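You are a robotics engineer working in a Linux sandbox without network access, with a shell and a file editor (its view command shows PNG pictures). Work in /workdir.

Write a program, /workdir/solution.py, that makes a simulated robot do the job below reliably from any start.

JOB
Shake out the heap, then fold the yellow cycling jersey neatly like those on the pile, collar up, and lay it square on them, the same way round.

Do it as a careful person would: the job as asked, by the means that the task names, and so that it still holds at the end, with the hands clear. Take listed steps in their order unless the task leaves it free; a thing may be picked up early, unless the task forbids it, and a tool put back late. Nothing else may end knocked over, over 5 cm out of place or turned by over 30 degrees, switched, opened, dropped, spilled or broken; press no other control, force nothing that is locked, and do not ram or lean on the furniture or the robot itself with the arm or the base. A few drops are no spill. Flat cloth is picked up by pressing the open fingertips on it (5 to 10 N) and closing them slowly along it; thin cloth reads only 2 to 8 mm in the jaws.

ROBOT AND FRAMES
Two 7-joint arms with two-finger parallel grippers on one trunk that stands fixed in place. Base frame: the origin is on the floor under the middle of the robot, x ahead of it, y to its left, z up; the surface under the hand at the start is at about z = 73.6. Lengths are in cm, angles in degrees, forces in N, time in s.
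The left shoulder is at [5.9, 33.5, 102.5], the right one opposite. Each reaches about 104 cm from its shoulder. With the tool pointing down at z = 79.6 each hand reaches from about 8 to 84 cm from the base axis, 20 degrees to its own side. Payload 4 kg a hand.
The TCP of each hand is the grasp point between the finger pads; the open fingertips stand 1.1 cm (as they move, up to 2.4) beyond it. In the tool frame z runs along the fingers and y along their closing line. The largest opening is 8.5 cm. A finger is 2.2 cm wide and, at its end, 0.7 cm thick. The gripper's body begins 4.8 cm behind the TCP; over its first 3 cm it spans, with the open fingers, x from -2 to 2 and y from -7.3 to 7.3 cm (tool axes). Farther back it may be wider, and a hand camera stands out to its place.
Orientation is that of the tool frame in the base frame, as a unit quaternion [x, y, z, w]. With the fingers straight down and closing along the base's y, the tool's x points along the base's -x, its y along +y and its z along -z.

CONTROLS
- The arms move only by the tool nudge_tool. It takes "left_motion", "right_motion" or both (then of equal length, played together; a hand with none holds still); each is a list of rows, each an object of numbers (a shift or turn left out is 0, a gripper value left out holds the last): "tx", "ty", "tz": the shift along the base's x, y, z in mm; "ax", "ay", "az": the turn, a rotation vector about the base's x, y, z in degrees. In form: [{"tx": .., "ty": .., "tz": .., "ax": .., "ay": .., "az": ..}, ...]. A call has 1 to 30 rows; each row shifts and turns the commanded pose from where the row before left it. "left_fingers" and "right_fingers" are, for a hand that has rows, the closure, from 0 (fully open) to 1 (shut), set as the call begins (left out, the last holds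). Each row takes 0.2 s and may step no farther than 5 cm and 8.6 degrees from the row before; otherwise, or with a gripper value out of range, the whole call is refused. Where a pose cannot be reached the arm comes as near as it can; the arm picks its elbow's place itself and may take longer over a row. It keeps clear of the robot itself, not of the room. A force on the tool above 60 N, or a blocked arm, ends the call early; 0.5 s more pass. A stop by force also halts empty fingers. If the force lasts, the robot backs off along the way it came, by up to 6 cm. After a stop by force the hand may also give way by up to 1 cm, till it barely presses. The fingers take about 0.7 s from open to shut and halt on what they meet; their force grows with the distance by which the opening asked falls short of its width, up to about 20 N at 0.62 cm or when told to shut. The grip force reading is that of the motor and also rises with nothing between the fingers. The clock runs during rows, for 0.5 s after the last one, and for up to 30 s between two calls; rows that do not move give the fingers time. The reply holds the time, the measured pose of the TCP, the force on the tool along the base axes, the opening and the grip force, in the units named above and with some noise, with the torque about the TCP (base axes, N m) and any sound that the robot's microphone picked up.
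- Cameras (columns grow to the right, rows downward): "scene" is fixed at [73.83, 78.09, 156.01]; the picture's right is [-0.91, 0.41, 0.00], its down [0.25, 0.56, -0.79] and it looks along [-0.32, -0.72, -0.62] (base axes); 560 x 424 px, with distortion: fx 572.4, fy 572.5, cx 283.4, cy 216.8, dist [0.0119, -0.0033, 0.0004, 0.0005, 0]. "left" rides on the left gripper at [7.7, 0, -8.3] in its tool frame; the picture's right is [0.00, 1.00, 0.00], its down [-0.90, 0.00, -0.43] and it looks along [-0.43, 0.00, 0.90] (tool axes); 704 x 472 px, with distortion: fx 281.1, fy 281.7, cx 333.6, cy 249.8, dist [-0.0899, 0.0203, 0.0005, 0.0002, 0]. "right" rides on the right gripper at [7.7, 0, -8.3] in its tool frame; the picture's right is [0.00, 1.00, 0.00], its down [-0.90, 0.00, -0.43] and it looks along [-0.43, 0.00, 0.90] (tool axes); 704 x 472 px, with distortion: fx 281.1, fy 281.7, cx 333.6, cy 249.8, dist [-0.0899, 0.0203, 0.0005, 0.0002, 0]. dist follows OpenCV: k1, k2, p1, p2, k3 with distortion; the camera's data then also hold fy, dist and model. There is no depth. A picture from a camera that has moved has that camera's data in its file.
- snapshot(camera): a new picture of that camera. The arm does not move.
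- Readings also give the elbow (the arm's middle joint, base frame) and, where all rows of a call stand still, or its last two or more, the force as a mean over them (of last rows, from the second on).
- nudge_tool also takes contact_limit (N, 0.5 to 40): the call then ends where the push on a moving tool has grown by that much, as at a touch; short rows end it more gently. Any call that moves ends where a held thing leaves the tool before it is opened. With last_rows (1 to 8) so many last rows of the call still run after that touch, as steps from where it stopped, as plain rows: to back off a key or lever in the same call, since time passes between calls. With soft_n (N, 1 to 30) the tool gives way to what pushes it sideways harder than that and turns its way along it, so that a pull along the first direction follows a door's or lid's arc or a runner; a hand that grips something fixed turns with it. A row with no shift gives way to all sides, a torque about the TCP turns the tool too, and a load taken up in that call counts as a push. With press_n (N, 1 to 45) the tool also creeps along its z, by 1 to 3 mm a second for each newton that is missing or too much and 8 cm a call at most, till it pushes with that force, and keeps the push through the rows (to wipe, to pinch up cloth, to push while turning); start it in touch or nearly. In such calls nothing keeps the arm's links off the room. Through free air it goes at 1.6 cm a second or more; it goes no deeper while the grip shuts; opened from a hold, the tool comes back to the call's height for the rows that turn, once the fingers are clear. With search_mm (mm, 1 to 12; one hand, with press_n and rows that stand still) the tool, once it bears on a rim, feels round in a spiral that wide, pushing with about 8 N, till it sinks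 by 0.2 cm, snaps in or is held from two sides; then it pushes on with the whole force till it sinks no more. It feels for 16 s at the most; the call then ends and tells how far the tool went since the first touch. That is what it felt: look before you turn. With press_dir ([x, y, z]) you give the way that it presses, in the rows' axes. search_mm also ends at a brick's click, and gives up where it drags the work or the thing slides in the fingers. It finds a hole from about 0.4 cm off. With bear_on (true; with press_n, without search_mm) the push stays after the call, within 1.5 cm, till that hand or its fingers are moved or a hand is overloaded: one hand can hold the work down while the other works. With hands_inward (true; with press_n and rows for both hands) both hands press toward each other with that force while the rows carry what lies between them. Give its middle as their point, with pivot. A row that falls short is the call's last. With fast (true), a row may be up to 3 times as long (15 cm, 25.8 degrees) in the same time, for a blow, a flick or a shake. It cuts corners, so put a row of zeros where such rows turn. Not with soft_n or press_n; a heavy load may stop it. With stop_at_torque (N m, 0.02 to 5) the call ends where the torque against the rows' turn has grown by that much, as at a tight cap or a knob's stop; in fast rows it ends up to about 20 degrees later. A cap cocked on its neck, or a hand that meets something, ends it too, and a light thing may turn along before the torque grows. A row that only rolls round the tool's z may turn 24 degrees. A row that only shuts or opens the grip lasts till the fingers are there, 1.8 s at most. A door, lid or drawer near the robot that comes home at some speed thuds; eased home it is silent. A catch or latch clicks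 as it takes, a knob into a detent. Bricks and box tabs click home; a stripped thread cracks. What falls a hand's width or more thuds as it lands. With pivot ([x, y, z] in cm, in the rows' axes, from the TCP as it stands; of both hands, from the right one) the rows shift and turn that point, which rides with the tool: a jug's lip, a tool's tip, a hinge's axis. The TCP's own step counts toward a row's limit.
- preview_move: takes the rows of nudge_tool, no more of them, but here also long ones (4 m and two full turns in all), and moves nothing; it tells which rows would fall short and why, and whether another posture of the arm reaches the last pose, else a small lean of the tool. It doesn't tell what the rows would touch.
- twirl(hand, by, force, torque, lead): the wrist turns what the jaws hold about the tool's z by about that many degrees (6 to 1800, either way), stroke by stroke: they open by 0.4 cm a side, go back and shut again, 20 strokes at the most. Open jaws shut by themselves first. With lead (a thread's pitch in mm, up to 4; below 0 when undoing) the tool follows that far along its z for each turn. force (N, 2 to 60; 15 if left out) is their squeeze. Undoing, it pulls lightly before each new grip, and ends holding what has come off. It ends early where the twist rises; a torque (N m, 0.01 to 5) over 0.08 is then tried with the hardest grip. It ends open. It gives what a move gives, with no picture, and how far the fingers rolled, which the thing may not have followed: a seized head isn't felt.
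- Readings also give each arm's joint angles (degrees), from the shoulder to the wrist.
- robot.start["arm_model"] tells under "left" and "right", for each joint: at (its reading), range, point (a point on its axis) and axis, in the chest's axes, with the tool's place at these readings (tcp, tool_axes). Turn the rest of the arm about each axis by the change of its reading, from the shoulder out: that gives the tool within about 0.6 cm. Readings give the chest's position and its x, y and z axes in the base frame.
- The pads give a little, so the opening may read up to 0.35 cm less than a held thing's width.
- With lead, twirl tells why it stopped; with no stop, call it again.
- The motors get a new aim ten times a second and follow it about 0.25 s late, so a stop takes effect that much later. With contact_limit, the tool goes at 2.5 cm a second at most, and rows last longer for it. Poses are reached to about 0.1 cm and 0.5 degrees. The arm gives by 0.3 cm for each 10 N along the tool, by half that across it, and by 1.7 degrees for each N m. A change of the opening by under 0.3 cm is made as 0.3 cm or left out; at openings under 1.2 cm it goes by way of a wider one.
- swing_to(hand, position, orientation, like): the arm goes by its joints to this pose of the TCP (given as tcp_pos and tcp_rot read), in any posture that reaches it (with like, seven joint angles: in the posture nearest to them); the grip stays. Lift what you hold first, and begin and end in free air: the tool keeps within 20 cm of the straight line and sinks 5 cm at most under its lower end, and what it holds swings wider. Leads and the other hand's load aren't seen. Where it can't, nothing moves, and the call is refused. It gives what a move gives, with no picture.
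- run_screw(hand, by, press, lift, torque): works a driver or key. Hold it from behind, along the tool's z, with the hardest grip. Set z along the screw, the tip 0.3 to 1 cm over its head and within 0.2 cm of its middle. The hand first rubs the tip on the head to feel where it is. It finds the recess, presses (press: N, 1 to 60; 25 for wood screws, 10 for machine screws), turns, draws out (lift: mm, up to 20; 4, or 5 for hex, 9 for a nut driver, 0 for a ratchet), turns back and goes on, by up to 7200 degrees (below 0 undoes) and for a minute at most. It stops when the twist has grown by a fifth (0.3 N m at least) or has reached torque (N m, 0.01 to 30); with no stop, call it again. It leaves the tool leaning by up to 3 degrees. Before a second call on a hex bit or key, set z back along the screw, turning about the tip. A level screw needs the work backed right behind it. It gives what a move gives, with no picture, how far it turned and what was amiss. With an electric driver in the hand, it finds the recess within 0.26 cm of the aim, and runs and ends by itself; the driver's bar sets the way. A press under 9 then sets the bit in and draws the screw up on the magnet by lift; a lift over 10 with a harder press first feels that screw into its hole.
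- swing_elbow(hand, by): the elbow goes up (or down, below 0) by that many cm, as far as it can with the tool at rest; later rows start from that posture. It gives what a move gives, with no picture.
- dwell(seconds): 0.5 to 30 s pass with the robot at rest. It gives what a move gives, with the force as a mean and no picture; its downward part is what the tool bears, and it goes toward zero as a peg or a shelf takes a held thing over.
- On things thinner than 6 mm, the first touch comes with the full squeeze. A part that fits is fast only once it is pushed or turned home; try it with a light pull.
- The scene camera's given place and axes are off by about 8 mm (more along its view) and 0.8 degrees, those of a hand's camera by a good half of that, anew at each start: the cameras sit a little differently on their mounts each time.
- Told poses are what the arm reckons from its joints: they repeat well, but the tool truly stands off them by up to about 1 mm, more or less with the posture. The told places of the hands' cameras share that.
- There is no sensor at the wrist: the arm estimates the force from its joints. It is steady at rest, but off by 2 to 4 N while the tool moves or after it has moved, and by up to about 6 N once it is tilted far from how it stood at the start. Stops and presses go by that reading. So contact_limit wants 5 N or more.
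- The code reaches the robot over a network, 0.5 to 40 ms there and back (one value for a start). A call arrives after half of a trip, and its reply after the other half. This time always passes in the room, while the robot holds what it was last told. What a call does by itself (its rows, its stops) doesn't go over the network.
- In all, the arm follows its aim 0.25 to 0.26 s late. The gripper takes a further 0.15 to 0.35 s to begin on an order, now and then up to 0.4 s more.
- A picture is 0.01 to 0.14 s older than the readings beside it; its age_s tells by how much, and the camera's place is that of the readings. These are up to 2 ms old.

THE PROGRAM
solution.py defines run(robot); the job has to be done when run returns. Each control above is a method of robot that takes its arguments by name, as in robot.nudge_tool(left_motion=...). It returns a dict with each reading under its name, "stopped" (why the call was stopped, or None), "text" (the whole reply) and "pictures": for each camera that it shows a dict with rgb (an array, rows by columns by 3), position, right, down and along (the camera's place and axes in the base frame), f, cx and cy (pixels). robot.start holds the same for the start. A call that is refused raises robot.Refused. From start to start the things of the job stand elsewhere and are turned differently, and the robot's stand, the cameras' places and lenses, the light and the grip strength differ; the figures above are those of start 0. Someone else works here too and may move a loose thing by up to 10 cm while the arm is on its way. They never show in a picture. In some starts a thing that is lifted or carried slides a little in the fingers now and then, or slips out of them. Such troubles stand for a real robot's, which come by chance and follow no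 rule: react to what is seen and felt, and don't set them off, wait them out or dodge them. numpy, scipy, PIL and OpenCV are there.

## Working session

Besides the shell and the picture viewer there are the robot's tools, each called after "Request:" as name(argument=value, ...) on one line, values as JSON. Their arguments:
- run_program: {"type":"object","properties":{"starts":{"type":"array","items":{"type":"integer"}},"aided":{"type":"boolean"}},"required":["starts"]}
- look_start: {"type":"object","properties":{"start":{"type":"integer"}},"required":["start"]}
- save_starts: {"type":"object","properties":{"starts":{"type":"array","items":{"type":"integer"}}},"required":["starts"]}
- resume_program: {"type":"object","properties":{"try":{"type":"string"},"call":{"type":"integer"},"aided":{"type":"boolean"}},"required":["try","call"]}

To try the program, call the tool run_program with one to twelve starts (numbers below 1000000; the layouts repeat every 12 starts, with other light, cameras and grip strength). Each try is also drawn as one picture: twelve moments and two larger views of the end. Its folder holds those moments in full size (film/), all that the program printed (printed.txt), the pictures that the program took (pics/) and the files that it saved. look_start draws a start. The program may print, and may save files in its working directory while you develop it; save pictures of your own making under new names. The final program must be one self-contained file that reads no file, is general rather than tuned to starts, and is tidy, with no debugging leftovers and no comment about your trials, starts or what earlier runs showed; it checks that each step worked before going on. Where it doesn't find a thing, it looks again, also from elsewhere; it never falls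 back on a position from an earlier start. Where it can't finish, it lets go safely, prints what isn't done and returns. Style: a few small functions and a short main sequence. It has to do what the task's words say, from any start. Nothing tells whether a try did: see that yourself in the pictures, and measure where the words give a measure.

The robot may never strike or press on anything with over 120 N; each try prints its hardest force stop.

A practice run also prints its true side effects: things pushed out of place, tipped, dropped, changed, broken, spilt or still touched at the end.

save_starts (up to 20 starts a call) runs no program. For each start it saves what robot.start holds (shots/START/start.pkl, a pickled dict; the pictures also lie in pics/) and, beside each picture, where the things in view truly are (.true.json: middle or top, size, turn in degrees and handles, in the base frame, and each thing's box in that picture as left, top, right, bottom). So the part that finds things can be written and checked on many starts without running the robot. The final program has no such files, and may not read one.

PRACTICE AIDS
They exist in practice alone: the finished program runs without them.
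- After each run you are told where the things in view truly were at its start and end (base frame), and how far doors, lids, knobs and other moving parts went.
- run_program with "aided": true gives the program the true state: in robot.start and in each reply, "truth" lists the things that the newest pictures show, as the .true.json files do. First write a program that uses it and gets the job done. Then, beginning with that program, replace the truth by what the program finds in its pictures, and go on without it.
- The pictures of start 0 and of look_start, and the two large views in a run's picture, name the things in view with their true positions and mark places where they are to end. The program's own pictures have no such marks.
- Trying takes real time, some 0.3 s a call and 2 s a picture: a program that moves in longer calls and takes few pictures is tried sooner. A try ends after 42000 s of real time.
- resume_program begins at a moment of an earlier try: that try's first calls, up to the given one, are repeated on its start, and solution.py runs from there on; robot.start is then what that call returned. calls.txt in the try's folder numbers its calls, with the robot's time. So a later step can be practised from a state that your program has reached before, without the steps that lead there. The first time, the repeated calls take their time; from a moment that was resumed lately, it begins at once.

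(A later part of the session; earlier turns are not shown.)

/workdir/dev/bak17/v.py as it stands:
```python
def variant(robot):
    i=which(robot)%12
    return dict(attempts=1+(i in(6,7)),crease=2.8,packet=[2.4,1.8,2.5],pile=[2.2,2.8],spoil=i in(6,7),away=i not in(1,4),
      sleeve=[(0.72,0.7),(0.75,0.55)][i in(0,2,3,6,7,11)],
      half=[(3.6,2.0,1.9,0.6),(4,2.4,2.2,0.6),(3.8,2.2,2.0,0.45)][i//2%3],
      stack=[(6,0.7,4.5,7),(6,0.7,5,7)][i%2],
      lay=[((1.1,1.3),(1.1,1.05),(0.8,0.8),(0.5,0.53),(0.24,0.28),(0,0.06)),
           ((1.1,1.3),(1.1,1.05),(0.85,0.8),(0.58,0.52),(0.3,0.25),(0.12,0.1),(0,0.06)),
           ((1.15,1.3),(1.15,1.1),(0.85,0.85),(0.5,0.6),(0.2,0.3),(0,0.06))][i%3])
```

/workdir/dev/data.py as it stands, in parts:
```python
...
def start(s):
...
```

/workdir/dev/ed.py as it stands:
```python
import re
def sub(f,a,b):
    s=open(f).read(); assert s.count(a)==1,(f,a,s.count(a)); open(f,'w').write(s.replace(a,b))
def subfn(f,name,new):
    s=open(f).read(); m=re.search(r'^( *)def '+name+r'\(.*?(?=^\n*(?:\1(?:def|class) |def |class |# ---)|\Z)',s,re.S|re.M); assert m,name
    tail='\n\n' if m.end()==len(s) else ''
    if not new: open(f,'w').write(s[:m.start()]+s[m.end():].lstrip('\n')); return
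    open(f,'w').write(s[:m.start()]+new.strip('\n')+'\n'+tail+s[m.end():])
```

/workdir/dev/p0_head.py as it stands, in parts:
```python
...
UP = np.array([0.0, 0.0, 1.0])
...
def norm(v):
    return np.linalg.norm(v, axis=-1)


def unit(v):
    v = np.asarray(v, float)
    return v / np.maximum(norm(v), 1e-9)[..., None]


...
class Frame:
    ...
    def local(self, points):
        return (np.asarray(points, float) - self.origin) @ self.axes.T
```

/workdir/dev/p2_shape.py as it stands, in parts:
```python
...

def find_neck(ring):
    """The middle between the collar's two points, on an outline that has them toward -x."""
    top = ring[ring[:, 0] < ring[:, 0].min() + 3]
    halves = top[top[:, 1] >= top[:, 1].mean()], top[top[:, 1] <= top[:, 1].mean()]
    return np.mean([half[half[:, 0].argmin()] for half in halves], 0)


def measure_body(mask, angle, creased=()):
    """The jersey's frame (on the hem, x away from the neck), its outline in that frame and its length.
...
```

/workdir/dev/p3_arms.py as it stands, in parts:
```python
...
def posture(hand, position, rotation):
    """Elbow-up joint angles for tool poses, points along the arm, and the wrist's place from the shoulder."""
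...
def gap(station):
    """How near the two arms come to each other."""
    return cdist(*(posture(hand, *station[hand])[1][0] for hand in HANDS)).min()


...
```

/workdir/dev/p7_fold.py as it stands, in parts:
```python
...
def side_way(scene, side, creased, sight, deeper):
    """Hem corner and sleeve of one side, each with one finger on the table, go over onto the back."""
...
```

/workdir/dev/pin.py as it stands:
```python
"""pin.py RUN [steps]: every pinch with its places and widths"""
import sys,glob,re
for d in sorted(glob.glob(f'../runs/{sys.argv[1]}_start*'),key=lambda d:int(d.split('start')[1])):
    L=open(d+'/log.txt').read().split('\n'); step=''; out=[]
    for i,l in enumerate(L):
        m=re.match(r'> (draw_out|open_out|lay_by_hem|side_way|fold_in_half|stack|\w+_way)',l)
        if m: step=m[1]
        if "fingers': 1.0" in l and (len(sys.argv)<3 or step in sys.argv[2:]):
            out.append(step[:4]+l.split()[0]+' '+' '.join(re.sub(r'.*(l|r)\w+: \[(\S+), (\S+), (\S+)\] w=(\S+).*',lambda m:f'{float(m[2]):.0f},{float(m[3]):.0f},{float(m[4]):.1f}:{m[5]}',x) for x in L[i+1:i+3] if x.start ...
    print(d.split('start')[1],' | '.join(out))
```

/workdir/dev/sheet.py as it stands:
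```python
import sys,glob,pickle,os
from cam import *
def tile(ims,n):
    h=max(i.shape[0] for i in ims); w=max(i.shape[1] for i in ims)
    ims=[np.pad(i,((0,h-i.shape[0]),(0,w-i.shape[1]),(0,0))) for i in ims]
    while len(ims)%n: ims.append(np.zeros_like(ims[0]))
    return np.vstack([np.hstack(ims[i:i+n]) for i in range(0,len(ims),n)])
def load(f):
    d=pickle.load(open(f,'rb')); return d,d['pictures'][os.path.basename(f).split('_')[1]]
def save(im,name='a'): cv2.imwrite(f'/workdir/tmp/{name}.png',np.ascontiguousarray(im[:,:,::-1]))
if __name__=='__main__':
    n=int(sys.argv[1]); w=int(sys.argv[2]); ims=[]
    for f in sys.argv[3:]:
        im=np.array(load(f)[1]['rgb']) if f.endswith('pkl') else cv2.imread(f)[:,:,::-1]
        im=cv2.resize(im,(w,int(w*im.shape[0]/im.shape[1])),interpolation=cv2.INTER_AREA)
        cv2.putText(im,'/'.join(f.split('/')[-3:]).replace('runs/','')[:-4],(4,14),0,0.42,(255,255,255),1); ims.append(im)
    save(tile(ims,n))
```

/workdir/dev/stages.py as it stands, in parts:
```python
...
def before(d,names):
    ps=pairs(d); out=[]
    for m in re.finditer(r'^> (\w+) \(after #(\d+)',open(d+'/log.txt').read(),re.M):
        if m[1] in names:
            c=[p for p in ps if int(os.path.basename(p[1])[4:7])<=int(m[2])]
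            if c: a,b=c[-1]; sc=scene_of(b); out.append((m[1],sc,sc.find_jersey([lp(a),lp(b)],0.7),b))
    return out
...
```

View /workdir/tmp/a.png

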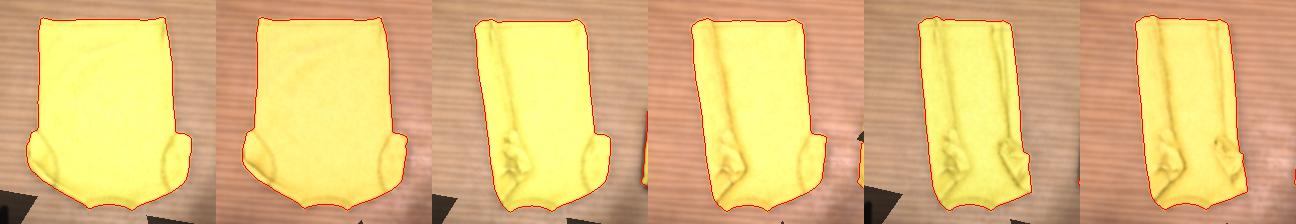

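View /workdir/tmp/b.png

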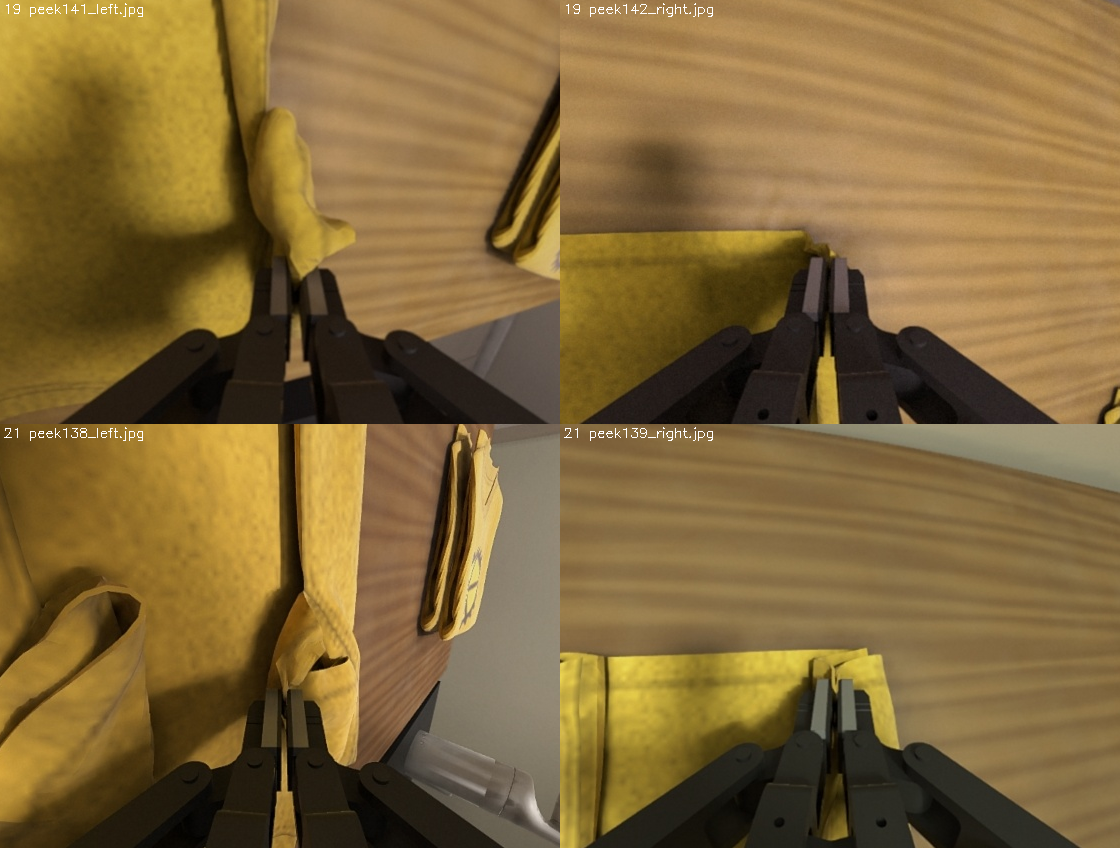

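```bash
cd /workdir/dev; cat > t21.py <<'E'
from lib import *
import lib,re
from stages import before
st=pickle.load(open('../shots/19/start.pkl','rb')); M=st['arm_model']
def fk(h,q):
    m=M[h]; J=m['joints'] if 'joints' in m else m
    P=np.array([j['point'] for j in J]+[m['tcp']],float); A=np.array([j['axis'] for j in J],float); T=np.array(m['tool_axes'],float)
    for i,j in enumerate(J):
        R=Rotation.from_rotvec(unit(A[i])*(q[i]-j['at']),degrees=True); P[i+1:]=P[i]+R.apply(P[i+1:]-P[i]); A[i+1:]=R.apply(A[i+1:]) if i<6 else A[i+1:]; T=R.apply(T)
    return P+st['chest position'],T
def pts(h,q):
    P,T=fk(h,q); return np.vstack([np.linspace(P[a],P[b],20) for a,b in((1,3),(3,5),(5,7))])
def real(ql,qr):
    D=cdist(pts('left',ql),pts('right',qr)); return D.min().round(1),np.unravel_index(D.argmin(),D.shape)
if __name__=='__main__':
    print(real([59,59,2,61,-2,60,-65],[22,55,4,74,1,31,-13]),real([52,38,1,101,-20,23,-42],[41,59,20,65,12,47,-32]),real([52,36,1,102,-20,24,-42],[43,55,20,66,12,49,-32]))
    print(fk('left',[52,38,1,101,-20,23,-42])[0][[3,5,7]].round(),fk('right',[41,59,20,65,12,47,-32])[0][[3,5,7]].round())
    lib.VAR=dict(sleeve=(.75,.55))
    n,sc,si,f=before('../runs/018_start19',['side_way'])[1]; w=side_way(sc,-1,[1],si,0)
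    for s in w.stations: print(round(gap(s),1),*[(p.round().tolist(),(r.apply(UP)[:2]*57).round().tolist(),posture(h,p,r)[0][0].round().tolist()) for h,(p,r) in s.items()])
E
python3 t21.py; grep -c "dwell" ../runs/018_start*/log.txt; grep -B3 "dwell" ../runs/018_start*/log.txt | grep -v "^--" | grep -v start19 | cut -c9-190 | head -40
```

```text
../runs/018_start12/log.txt:1
../runs/018_start13/log.txt:3
../runs/018_start14/log.txt:6
../runs/018_start15/log.txt:4
../runs/018_start16/log.txt:7
../runs/018_start17/log.txt:0
../runs/018_start18/log.txt:9
../runs/018_start19/log.txt:3
../runs/018_start20/log.txt:4
../runs/018_start21/log.txt:3
../runs/018_start22/log.txt:3
../runs/018_start23/log.txt:2
018_start12/log.txt-  #168 [2719s t=376.7] nudge_tool {'left_motion': 3, 'right_motion': 3}  
018_start12/log.txt-      left: [66.23, 25.8, 82.65] w=2.52 F=[0.5, 0.0, 0.9] q=[3, 81, 2, 6, -10, 117, -96] 
018_start12/log.txt-      right: [64.39, 7.12, 86.26] w=2.48 F=[2.1, 0.8, -0.3] q=[21, 70, -9, 27, -18, 86, 68]
018_start12/log.txt:  #169 [2720s t=378.7] dwell {'seconds': 1.5} 
018_start13/log.txt-  #117 [2093s t=283.4] nudge_tool {'left_motion': 11, 'right_motion': 11}  
018_start13/log.txt-      left: [75.06, 19.56, 77.44] w=0.33 F=[-1.4, 0.5, -1.1] q=[42, 76, 34, 50, 18, 61, -44] 
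018_start13/log.txt-      right: [43.72, 13.64, 77.78] w=0.35 F=[-0.3, 0.8, 2.5] q=[12, 59, -35, 114, 21, -23, -41]
018_start13/log.txt:  #118 [2137s t=285.4] dwell {'seconds': 1.5} 
018_start13/log.txt-  #142 [2352s t=320.4] nudge_tool {'left_motion': 3, 'right_motion': 3}  
018_start13/log.txt-      left: [74.47, 11.88, 88.18] w=2.49 F=[-1.2, -0.2, -1.4] q=[-31, 71, -62, 88, 19, 8, -7] 
018_start13/log.txt-      right: [43.05, 12.16, 90.57] w=2.49 F=[-2.9, 0.5, 2.1] q=[67, 62, 16, 40, 12, 99, -52]
018_start13/log.txt:  #143 [2363s t=322.4] dwell {'seconds': 1.5} 
018_start13/log.txt-  #202 [3088s t=411.2] nudge_tool {'left_motion': 1, 'right_motion': 1, 'left_fingers': 0.6470588235294117, 'right_fingers': 0.6470588235294117}  
018_start13/log.txt-      left: [56.0, -20.5, 80.93] w=3.04 F=[-1.9, -1.2, 0.7] q=[21, 63, -31, 66, -4, 36, -28] 
018_start13/log.txt-      right: [56.22, -38.25, 81.24] w=2.99 F=[-2.3, 2.2, 3.9] q=[111, -66, 118, 108, 25, 27, 9]
018_start13/log.txt:  #203 [3114s t=413.2] dwell {'seconds': 1.5} 
018_start14/log.txt-  #60 [937s t=166.3] nudge_tool {'left_motion': 6, 'right_motion': 6, 'fast': True}  
018_start14/log.txt-      left: [90.61, 26.0, 120.01] w=0.36 F=[-2.1, -5.6, 2.5] q=[10, 40, 8, 49, 2, 32, -86] 
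018_start14/log.txt-      right: [86.71, -21.14, 120.03] w=0.71 F=[-0.7, 1.4, 3.4] q=[13, 38, 4, 48, 9, 42, 31]
018_start14/log.txt:  #61 [984s t=168.3] dwell {'seconds': 1.5} 
018_start14/log.txt-  #78 [1382s t=204.4] nudge_tool {'left_motion': 16, 'right_motion': 16}  
018_start14/log.txt-      left: [90.64, 20.42, 118.58] w=0.36 F=[-0.8, -4.3, -1.6] q=[18, 42, 15, 48, 1, 32, -63] 
018_start14/log.txt-      right: [87.12, -21.2, 119.12] w=0.68 F=[-1.2, 0.0, 1.1] q=[12, 38, -1, 48, 16, 42, 59]
018_start14/log.txt:  #79 [1429s t=206.4] dwell {'seconds': 1.5} 
018_start14/log.txt-  #82 [1576s t=212.1] nudge_tool {'left_motion': 6, 'right_motion': 6, 'fast': True}  
018_start14/log.txt-      left: [90.6, 23.75, 120.37] w=0.36 F=[-1.5, -4.1, 2.7] q=[14, 40, 13, 48, -1, 33, -59] 
018_start14/log.txt-      right: [86.93, -20.92, 120.0] w=0.68 F=[-0.7, 1.4, 3.1] q=[11, 38, -2, 48, 17, 42, 59]
018_start14/log.txt:  #83 [1629s t=214.1] dwell {'seconds': 1.5} 
018_start14/log.txt-  #123 [2250s t=291.9] nudge_tool {'left_motion': 12, 'right_motion': 12}  
018_start14/log.txt-      left: [81.46, 5.84, 77.59] w=0.24 F=[-2.3, -3.5, -0.4] q=[46, 77, 36, 46, 15, 44, -48] 
018_start14/log.txt-      right: [55.85, 3.58, 77.73] w=0.27 F=[-0.4, -1.3, 2.0] q=[22, 56, 0, 116, 40, -50, -69]
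018_start14/log.txt:  #124 [2281s t=293.9] dwell {'seconds': 1.5} 
018_start14/log.txt-  #194 [2894s t=407.8] nudge_tool {'left_motion': 5, 'right_motion': 5}  
018_start14/log.txt-      left: [67.02, 8.54, 84.41] w=0.41 F=[-0.3, -1.7, -0.8] q=[22, 49, 2, 72, -3, 47, -17] 
018_start14/log.txt-      right: [66.36, -8.15, 84.58] w=0.59 F=[0.7, 1.4, -1.0] q=[20, 52, -1, 64, -2, 58, -22]
018_start14/log.txt:  #195 [2928s t=409.9] dwell {'seconds': 1.5} 
018_start14/log.txt-  #214 [3174s t=437.4] nudge_tool {'left_motion': 3, 'right_motion': 3}  
018_start14/log.txt-      left: [31.55, 55.98, 132.4] w=8.52 F=[-0.1, -1.5, -0.7] q=[-50, 6, 0, 48, -10, 118, 45] 
018_start14/log.txt-      right: [55.57, -40.05, 110.48] w=8.52 F=[-0.2, -0.2, -0.4] q=[-8, 19, 1, 73, 0, 79, 1]
018_start14/log.txt:  #215 [3176s t=439.4] dwell {'seconds': 1.5} Traceback (most recent call last):
  File "/workdir/dev/t21.py", line 16, in <module>
    print(real([59,59,2,61,-2,60,-65],[22,55,4,74,1,31,-13]),real([52,38,1,101,-20,23,-42],[41,59,20,65,12,47,-32]),real([52,36,1,102,-20,24,-42],[43,55,20,66,12,49,-32]))
          ~~~~^^^^^^^^^^^^^^^^^^^^^^^^^^^^^^^^^^^^^^^^^^^^^^
  File "/workdir/dev/t21.py", line 14, in real
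    D=cdist(pts('left',ql),pts('right',qr)); return D.min().round(1),np.unravel_index(D.argmin(),D.shape)
            ~~~^^^^^^^^^^^
  File "/workdir/dev/t21.py", line 12, in pts
    P,T=fk(h,q); return np.vstack([np.linspace(P[a],P[b],20) for a,b in((1,3),(3,5),(5,7))])
        ~~^^^^^
  File "/workdir/dev/t21.py", line 7, in fk
    P=np.array([j['point'] for j in J]+[m['tcp']],float); A=np.array([j['axis'] for j in J],float); T=np.array(m['tool_axes'],float)
                ~^^^^^^^^^
TypeError: string indices must be integers, not 'str'
```

```bash
cd /workdir/dev; python3 -c "
import pickle; st=pickle.load(open('../shots/19/start.pkl','rb')); print(str(st['arm_model']['left'])[:500])"; grep -l "arm_model" *.py
```

```text
{'at': [52.56, 24.57, 4.13, 65.87, -1.68, 89.58, 131.22], 'range': [[-175.0, 175.0], [-126.0, 126.0], [-175.0, 175.0], [2.0, 145.0], [-175.0, 175.0], [-117.0, 117.0], [-175.0, 175.0]], 'point': [[6.0, 33.0, -12.84], [6.43, 33.33, 0.0], [12.25, 26.77, 19.13], [17.09, 19.4, 38.25], [30.34, 3.3, 38.09], [37.3, -4.68, 38.02], [37.31, -4.69, 21.28]], 'axis': [[0.0, 0.0, -1.0], [0.794, 0.6079, 0.0], [0.2528, -0.3301, 0.9095], [0.7521, 0.6583, 0.03], [0.6588, -0.7523, -0.0066], [0.7523, 0.6588, 0.0007]
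t21.py
```

```bash
cd /workdir/dev; sed -i "s/J=m\['joints'\] if 'joints' in m else m/J=[dict(at=a,point=p,axis=x) for a,p,x in zip(m['at'],m['point'],m['axis'])]/" t21.py; python3 t21.py; grep -B2 -A12 "#133 " ../runs/018_start19/log.txt | cut -c1-170; grep -A9 "#131 " ../runs/018_start19/log.txt | cut -c1-170 | head -5
```

```text
(np.float64(12.7), (np.int64(36), np.int64(26))) (np.float64(9.9), (np.int64(38), np.int64(25))) (np.float64(10.4), (np.int64(38), np.int64(26)))
[[ 22.  13. 136.]
 [ 35.  -3. 112.]
 [ 38. -14.  83.]] [[ 34. -10. 124.]
 [ 59.   0. 108.]
 [ 71.  -8.  80.]]
13.4 ([39.0, -21.0, 77.0], [0.0, 0.0], [59.0, 60.0, 0.0, 60.0, 0.0, 60.0, -67.0]) ([72.0, -11.0, 77.0], [19.0, 3.0], [21.0, 56.0, 0.0, 73.0, 8.0, 32.0, -19.0])
13.8 ([39.0, -19.0, 81.0], [6.0, -12.0], [58.0, 47.0, 0.0, 83.0, -2.0, 37.0, -64.0]) ([72.0, -10.0, 80.0], [18.0, -6.0], [25.0, 57.0, 0.0, 64.0, 18.0, 46.0, -28.0])
13.2 ([38.0, -15.0, 83.0], [6.0, -18.0], [54.0, 40.0, 0.0, 96.0, -13.0, 27.0, -51.0]) ([71.0, -9.0, 81.0], [23.0, -12.0], [31.0, 56.0, 0.0, 67.0, 32.0, 46.0, -43.0])
15.2 ([37.0, -11.0, 84.0], [6.0, -23.0], [48.0, 34.0, 0.0, 109.0, -39.0, 18.0, -21.0]) ([71.0, -6.0, 82.0], [23.0, -17.0], [35.0, 60.0, 0.0, 58.0, 35.0, 57.0, -45.0])
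15.9 ([37.0, -5.0, 83.0], [6.0, -33.0], [37.0, 34.0, 0.0, 125.0, -105.0, 25.0, 56.0]) ([70.0, -4.0, 82.0], [27.0, -27.0], [42.0, 67.0, 0.0, 50.0, 47.0, 68.0, -54.0])
16.7 ([37.0, -2.0, 82.0], [-0.0, -38.0], [25.0, 39.0, 0.0, 127.0, -100.0, 38.0, 62.0]) ([70.0, -2.0, 81.0], [27.0, -27.0], [43.0, 69.0, 0.0, 47.0, 46.0, 70.0, -54.0])
13.8 ([36.0, -0.0, 79.0], [-0.0, -38.0], [24.0, 43.0, 0.0, 129.0, -105.0, 39.0, 70.0]) ([70.0, -2.0, 79.0], [31.0, -31.0], [46.0, 74.0, 0.0, 45.0, 54.0, 73.0, -61.0])
  #132 [2037s t=306.6] swing_to {'hand': 'left'}  
      left: [38.94, -8.98, 89.04] w=8.51 F=[4.1, 1.4, -0.8] q=[52, 38, 1, 81, -1, 61, -59]
  #133 snap right ([[71.2, 12.5, 76.7], [72.7, -9.7, 75.1], [40.8, -19.0, 75.0], [38.0, 6.7, 78.0]], [25.1, -1.1, 75.1], 0.76, 78.1)
  #134 snap left ([[71.2, 12.5, 76.7], [72.7, -9.7, 75.1], [40.8, -19.0, 75.0], [38.0, 6.7, 78.0]], [25.1, -1.1, 75.1], 0.76, 78.1)
  #135 [2051s t=309.3] nudge_tool {'left_motion': 7, 'right_motion': 7, 'left_fingers': 0.5294117647058824, 'right_fingers': 0.5294117647058824}  
      left: [39.01, -20.92, 77.75] w=4.08 F=[3.3, 1.8, 1.5] q=[59, 58, 2, 62, -2, 60, -65] 
      right: [71.72, -11.27, 77.86] w=3.95 F=[-1.2, 0.4, -0.2] q=[22, 55, 4, 74, 2, 32, -14]
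  #136 [2071s t=310.6] nudge_tool {'right_motion': 4, 'left_motion': 4, 'press_n': 8.0}  
      left: [39.02, -20.97, 77.48] w=4.12 F=[2.2, 2.4, 6.4] q=[59, 59, 2, 61, -2, 60, -65] 
      right: [71.83, -11.07, 77.5] w=4.05 F=[-2.9, 0.9, 7.1] q=[22, 55, 4, 74, 1, 31, -13]
  #137 [2103s t=312.1] nudge_tool {'right_motion': 1, 'left_motion': 1, 'press_n': 8.0, 'right_fingers': 1.0, 'left_fingers': 1.0}  
      left: [39.04, -20.99, 77.65] w=0.44 F=[1.5, 3.3, 8.3] q=[59, 59, 2, 61, -2, 60, -65] 
      right: [71.97, -10.97, 77.69] w=0.25 F=[-2.3, 2.5, 8.8] q=[22, 55, 4, 74, 1, 31, -13]
  #138 [2143s t=314.1] nudge_tool {'left_motion': 12, 'right_motion': 12}  
      left: [37.81, -13.81, 82.94] w=0.44 F=[2.5, 0.9, -0.6] q=[52, 38, 1, 101, -20, 23, -42] 
  #131 [2034s t=302.9] swing_to {'hand': 'right'}  
      right: [71.74, -23.26, 89.27] w=8.51 F=[-0.7, 0.6, 0.0] q=[8, 42, 0, 77, 0, 41, 0]
  #132 [2037s t=306.6] swing_to {'hand': 'left'}  
      left: [38.94, -8.98, 89.04] w=8.51 F=[4.1, 1.4, -0.8] q=[52, 38, 1, 81, -1, 61, -59]
  #133 snap right ([[71.2, 12.5, 76.7], [72.7, -9.7, 75.1], [40.8, -19.0, 75.0], [38.0, 6.7, 78.0]], [25.1, -1.1, 75.1], 0.76, 78.1)
```

```bash
cd /workdir/dev; S=300 python3 ends.py 018 13 16 18 22; python3 pin.py 018 stack_way fold_in_half; cat > e19.py <<'E'
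from ed import *
subfn('p2_shape.py','find_neck','''
def find_neck(ring):
    """The middle between the collar's two points, which span the largest notch at the outline's -x end."""
    end = ring[:, 0].min()
    hull = cv2.convexHull(ring[ring[:, 0] < end + 5].astype(np.float32))[:, 0].astype(float)
    middles = (hull + np.roll(hull, 1, 0)) / 2
    return middles[np.argmax(cdist(middles, ring).min(1) * norm(middles - hull) * (middles[:, 0] < end + 2.2))]
''')
E
cat > t22.py <<'E'
from lib import *
import lib
from stages import before
old=lib.find_neck
src=open('e19.py').read().split("'''")[1]; exec(src); new=find_neck
for d in sorted(glob.glob('../runs/01[678]_start*'))[int(sys.argv[1])::4]:
    k=0; out=[]
    for n,sc,si,f in before(d,['side_way','fold_in_half','put_down']):
        if n=='put_down': k=0; continue
        cr=[(),(1,),(1,-1)][min(k,2)]; k+=1
        T=[x for x in pickle.load(open(f,'rb'))['truth'] if 'neck' in x][0]; r=[]
        for fn in (old,new):
            lib.find_neck=fn; b,ring,L=measure_body(si.mask,sc.edge.angle,cr); r.append(b.local(T['neck'][:2])[1].round(1).item())
        out.append(tuple(r))
    if out: print(d[8:],*out)
E
for i in 0 1 2 3; do python3 t22.py $i 2>/dev/null & done | sort; wait
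```

```text
start13 corners [[-12.1, -10.9], [10.9, -10.4], [11.0, 9.9], [-12.2, 10.1]] neck [ 6.7 -1.2] top 4.5 0.29
start16 corners [[-10.2, -11.0], [10.7, -9.0], [11.7, 8.9], [-11.5, 10.4]] neck [8.6 0.7] top 5.1 0.28
start18 corners [[-9.8, -13.7], [12.2, -10.3], [11.8, 9.4], [-12.1, 8.4]] neck [8.5 0.6] top 3.5 0.29
start22 corners [[-11.0, -11.6], [11.6, -10.4], [11.0, 10.5], [-11.9, 9.4]] neck [8.4 1.4] top 4.3 0.29
12 fold#156 37,25,76.3:0.2 38,9,76.5:0.59
13 fold#156 35,19,76.8:0.48 35,2,76.8:0.44
14 fold#162 49,10,76.7:0.24 48,-8,76.7:0.36
15 
16 fold#160 38,26,76.2:0.41 40,10,76.1:0.36
17 
18 fold#159 41,30,76.5:0.36 40,13,76.4:0.68
19 
20 fold#136 36,21,75.8:0.56 35,5,76.0:0.24
21 fold#154 36,21,77.7:0.31 36,1,77.7:0.47
22 fold#157 34,17,76.2:0.0 34,-0,76.1:0.68 | fold#173 34,17,76.2:0.28 35,-0,76.1:0.48
23 fold#155 30,12,77.7:0.19 29,-6,77.7:0.35 | fold#170 30,12,77.7:0.35 31,-7,77.8:0.68
016_start24 (-0.1, -0.1)
016_start25 (-0.0, -0.0) (0.4, -0.1) (-0.1, -0.1)
016_start26 (0.1, 0.1) (0.2, 0.2)
016_start27 (0.1, 0.1) (-0.4, -0.4) (-0.1, -0.3)
016_start28 (0.1, 0.1) (0.2, -0.2) (0.0, 0.0)
016_start29 (0.1, 0.1) (0.2, -0.0) (0.0, 0.0)
016_start30 (-0.3, -0.3) (-0.0, -0.0) (0.1, 0.1)
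016_start31 (-0.0, -0.0) (0.0, 0.0) (-0.2, -0.2)
016_start32 (-0.0, -0.0) (-0.0, -0.0) (-0.3, -0.3)
016_start33 (-0.1, -0.1) (0.2, 0.2) (0.0, 0.0)
016_start34 (-0.4, -0.4) (-0.1, -0.1)
017_start25 (0.1, 0.1) (-0.2, -0.2) (0.0, 0.0)
017_start28 (-0.2, -0.2) (0.0, 0.0) (0.2, 0.2)
017_start32 (-0.2, -0.2) (0.0, 0.0) (-0.2, -0.2)
018_start12 (-0.1, -0.1) (-0.1, -0.1) (0.3, 0.3)
018_start13 (0.2, 0.2) (-0.1, -0.1) (-0.2, -0.2)
018_start14 (-0.1, -0.1) (-0.1, -0.1) (-0.2, -0.2)
018_start16 (0.2, 0.2) (-0.0, -0.0) (0.3, 0.3)
018_start17 (-0.4, -0.4) (4.2, -0.2)
018_start18 (-0.0, -0.0) (0.1, 0.1) (0.1, 0.1)
018_start19 (-0.3, -0.3) (-0.2, -0.2)
018_start20 (0.2, 0.2) (0.2, 0.2) (0.1, 0.1)
018_start21 (0.1, 0.1) (0.1, 0.1) (0.1, 0.1)
018_start22 (0.3, 0.3) (0.1, 0.1) (-0.1, -0.1)
018_start23 (0.1, 0.1) (-0.1, -0.1) (-0.2, -0.2)
```

View /workdir/tmp/a.png

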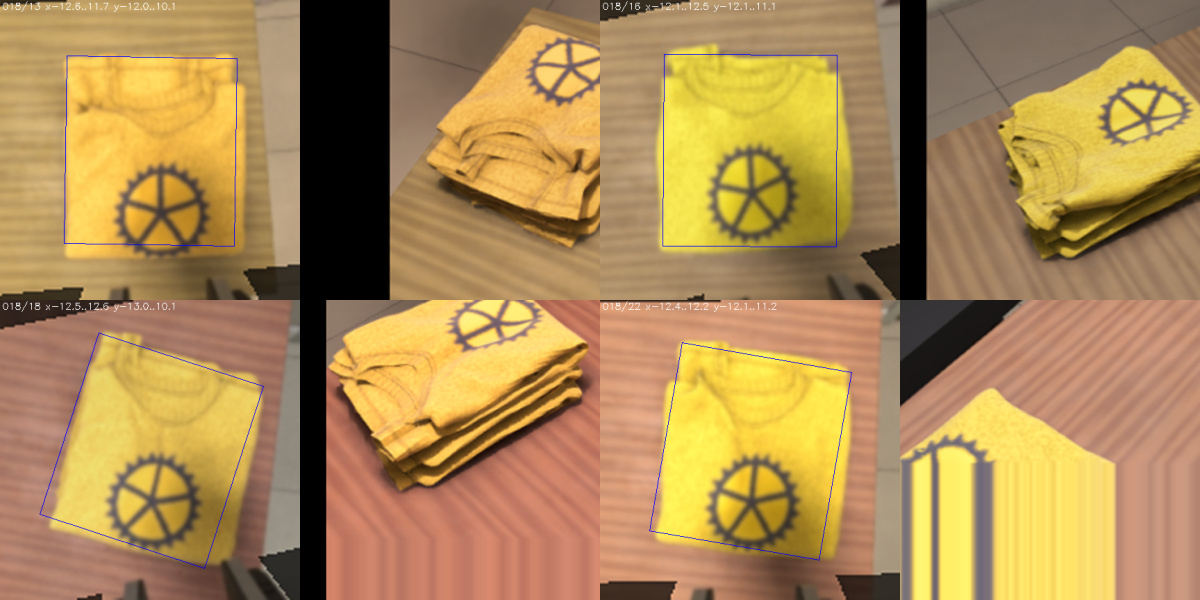

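```bash
cd /workdir/dev; ls; cat build.sh; cat v.py; cat hook.py; cat ed.py; cat e19.py
```

```text
bak13
bak14
bak15
bak16
bak17
bak18
base.py
build.sh
cam.py
data.py
dig.sh
e1.py
e17.py
e18.py
e19.py
e2.py
e3.py
ed.py
ends.py
fake.py
fin.py
hook.py
lib.py
lk.py
lks.py
looks.py
mk.py
mv.sh
old_p7_ii.py
p0_head.py
p1_see.py
p2_shape.py
p3_arms.py
p4_scene.py
p5_carry.py
p6_spread.py
p7_fold.py
p8_main.py
pin.py
pk.py
pk2.py
rep.py
res.py
sheet.py
stages.py
t1.py
t10.py
t10b.py
t11.py
t12.py
t13.py
t14.py
t15.py
t16.py
t17.py
t18.py
t19.py
t2.py
t20.py
t21.py
t22.py
t3.py
t4.py
t5.py
t6.py
t7.py
t8.py
t9.py
t_front.py
t_seg.py
taut.py
v.py
which.py
x1.py
x2.py
#!/bin/bash
cd /workdir/dev; cat p[0-9]_*.py "$@" hook.py > ../solution.py; python3 -c "exec(open('../solution.py').read())"; date
def variant(robot):
    i=which(robot)%12
    A,B,C,D=(3.6,2.0,1.7,0.5,25,30),(3.6,2.0,1.9,0.33,0,30),(3.6,2.0,1.9,0,0,45),(3.6,2.0,1.7,0,25,45)
    half,stroke=[(C,4),(A,4),(D,4),(C,4),(A,4),(D,4),(B,6),(C,0),(B,6),(D,0),(A,4),(D,3)][i]
    return dict(attempts=1,shakes=6,crease=3.2,packet=[3,2.4,4],pile=[2.2,2.8],half=half,stroke=stroke,
      sleeve=[(0.72,0.7),(0.75,0.55)][i in(0,2,3,6,7,11)],
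      stack=[(6,0.7,4.5,7),(6,0.7,5,7)][i%2],
      lay=[((1.1,1.3),(1.1,1.05),(0.8,0.8),(0.5,0.53),(0.24,0.28),(0,0.06)),
           ((1.1,1.3),(1.1,1.05),(0.85,0.8),(0.58,0.52),(0.3,0.25),(0.12,0.1),(0,0.06)),
           ((1.15,1.3),(1.15,1.1),(0.85,0.85),(0.5,0.6),(0.2,0.3),(0,0.06))][i%3])


# ---- development hooks
import time as _time, pickle as _pickle, traceback as _tb
_T0=_time.time(); _SC=[]; _P=[]
def log(*a):
    with open('log.txt','a') as f: print(*a,file=f)
def _things(r):
    t=r.get('truth'); return (t['things'] if isinstance(t,dict) else t) or []
def _state(sc):
    return {k:(('F',v.origin,v.angle) if isinstance(v,Frame) else ('B',np.packbits(v)) if isinstance(v,np.ndarray) and v.dtype==bool else v) for k,v in vars(sc).items() if k!='arms'}
class _Proxy:
    def __init__(s,robot): s.r=robot; s.start=robot.start; s.Refused=robot.Refused; s.n=0
    def __getattr__(s,name):
        def f(**kw):
            try: r=getattr(s.r,name)(**kw)
            except s.Refused as e: log('  REFUSED',name,kw.get('hand'),np.round(kw.get('position',0)),str(e)[:160]); raise
            s.n+=1
            if name=='snapshot':
                c=kw['camera']
                _pickle.dump({**r,'pictures':{c:r['pictures'][c]},'scene':_state(_SC[-1]) if _SC else None},open(f'snap{s.n:03d}_{c}_.pkl','wb'))
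                log(f'  #{s.n} snap {c}',*[(t['own_corners'],t['neck'],t['lies_open'],t['top_z']) for t in _things(r) if 'own_corners' in t])
            else:
                log(f"  #{s.n} [{_time.time()-_T0:.0f}s t={r.get('time_s')}] {name}",{k:(len(v) if 'motion' in k else v) for k,v in kw.items() if k not in('position','orientation','like','press_dir')},'STOP '+r['stopped'][:110] if r.get('stopped') else '',*[f"\n      {h}: {r[h+'_tcp_pos']} w={r[h+'_gripper_width']} F={r[h+'_ft_force']} q={np.round(r[h+'_joint angles']).astype(int).tolist()}" for h in HANDS if h+'_motion' in kw or kw.get('hand')==h])
            return r
        return f
def _wrap(name):
    f=globals()[name]
    def g(*a,**k):
        log('>',name,f'(after #{_P[0].n})')
        try: r=f(*a,**k)
        except Exception as e: log('! ',name,repr(e)[:200]); raise
        if name=='plan': log('   cost',round(r.cost),{h:np.round(x.at[:2],1).tolist() for h,x in r.holds.items()})
        if 'error' in name or name in('lies_flat','left_behind'): log('   =',name,np.round(r*1.0,1))
        return r
    globals()[name]=g
for _n in 'plan draw_out open_out lay_by_hem spread side_way fold_in_half stack put_down take_off_pile crease_error packet_errors pile_errors lies_flat left_behind pull_taut stack_way'.split():
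    if _n in globals(): _wrap(_n)
_init=Scene.__init__
def _i(s,*a): _init(s,*a); _SC.append(s)
Scene.__init__=_i
_run=run
def peek(arms,cams=('scene','left','right')):
    for c in cams:
        r=_P[0].r.snapshot(camera=c); _P[0].n+=1
        cv2.imwrite(f'peek{_P[0].n:03d}_{c}.jpg',np.asarray(r['pictures'][c]['rgb'],np.uint8)[:,:,::-1])
    log(f'  #{_P[0].n} peek',*[(t['own_corners'],t['neck'],t['lies_open'],t['top_z']) for t in _things(r) if 'own_corners' in t])
_hm=has_moved
def has_moved(*a):
    r=_hm(*a)
    if r: log('MOVED')
    return r and not VAR.get('ignore_moves')
VAR={}
def run(robot):
    if 'variant' in globals(): VAR.update(variant(robot)); log('VAR',VAR)
    _P.append(_Proxy(robot))
    try:
        _run(_P[0])
        if 'after' in globals(): after(_SC[-1])
    except Exception: log(_tb.format_exc()); print(_tb.format_exc().splitlines()[-1])
import re
def sub(f,a,b):
    s=open(f).read(); assert s.count(a)==1,(f,a,s.count(a)); open(f,'w').write(s.replace(a,b))
def subfn(f,name,new):
    s=open(f).read(); m=re.search(r'^( *)def '+name+r'\(.*?(?=^\n*(?:\1(?:def|class) |def |class |# ---)|\Z)',s,re.S|re.M); assert m,name
    tail='\n\n' if m.end()==len(s) else ''
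    if not new: open(f,'w').write(s[:m.start()]+s[m.end():].lstrip('\n')); return
    open(f,'w').write(s[:m.start()]+new.strip('\n')+'\n'+tail+s[m.end():])
from ed import *
subfn('p2_shape.py','find_neck','''
def find_neck(ring):
    """The middle between the collar's two points, which span the largest notch at the outline's -x end."""
    end = ring[:, 0].min()
    hull = cv2.convexHull(ring[ring[:, 0] < end + 5].astype(np.float32))[:, 0].astype(float)
    middles = (hull + np.roll(hull, 1, 0)) / 2
    return middles[np.argmax(cdist(middles, ring).min(1) * norm(middles - hull) * (middles[:, 0] < end + 2.2))]
''')
```

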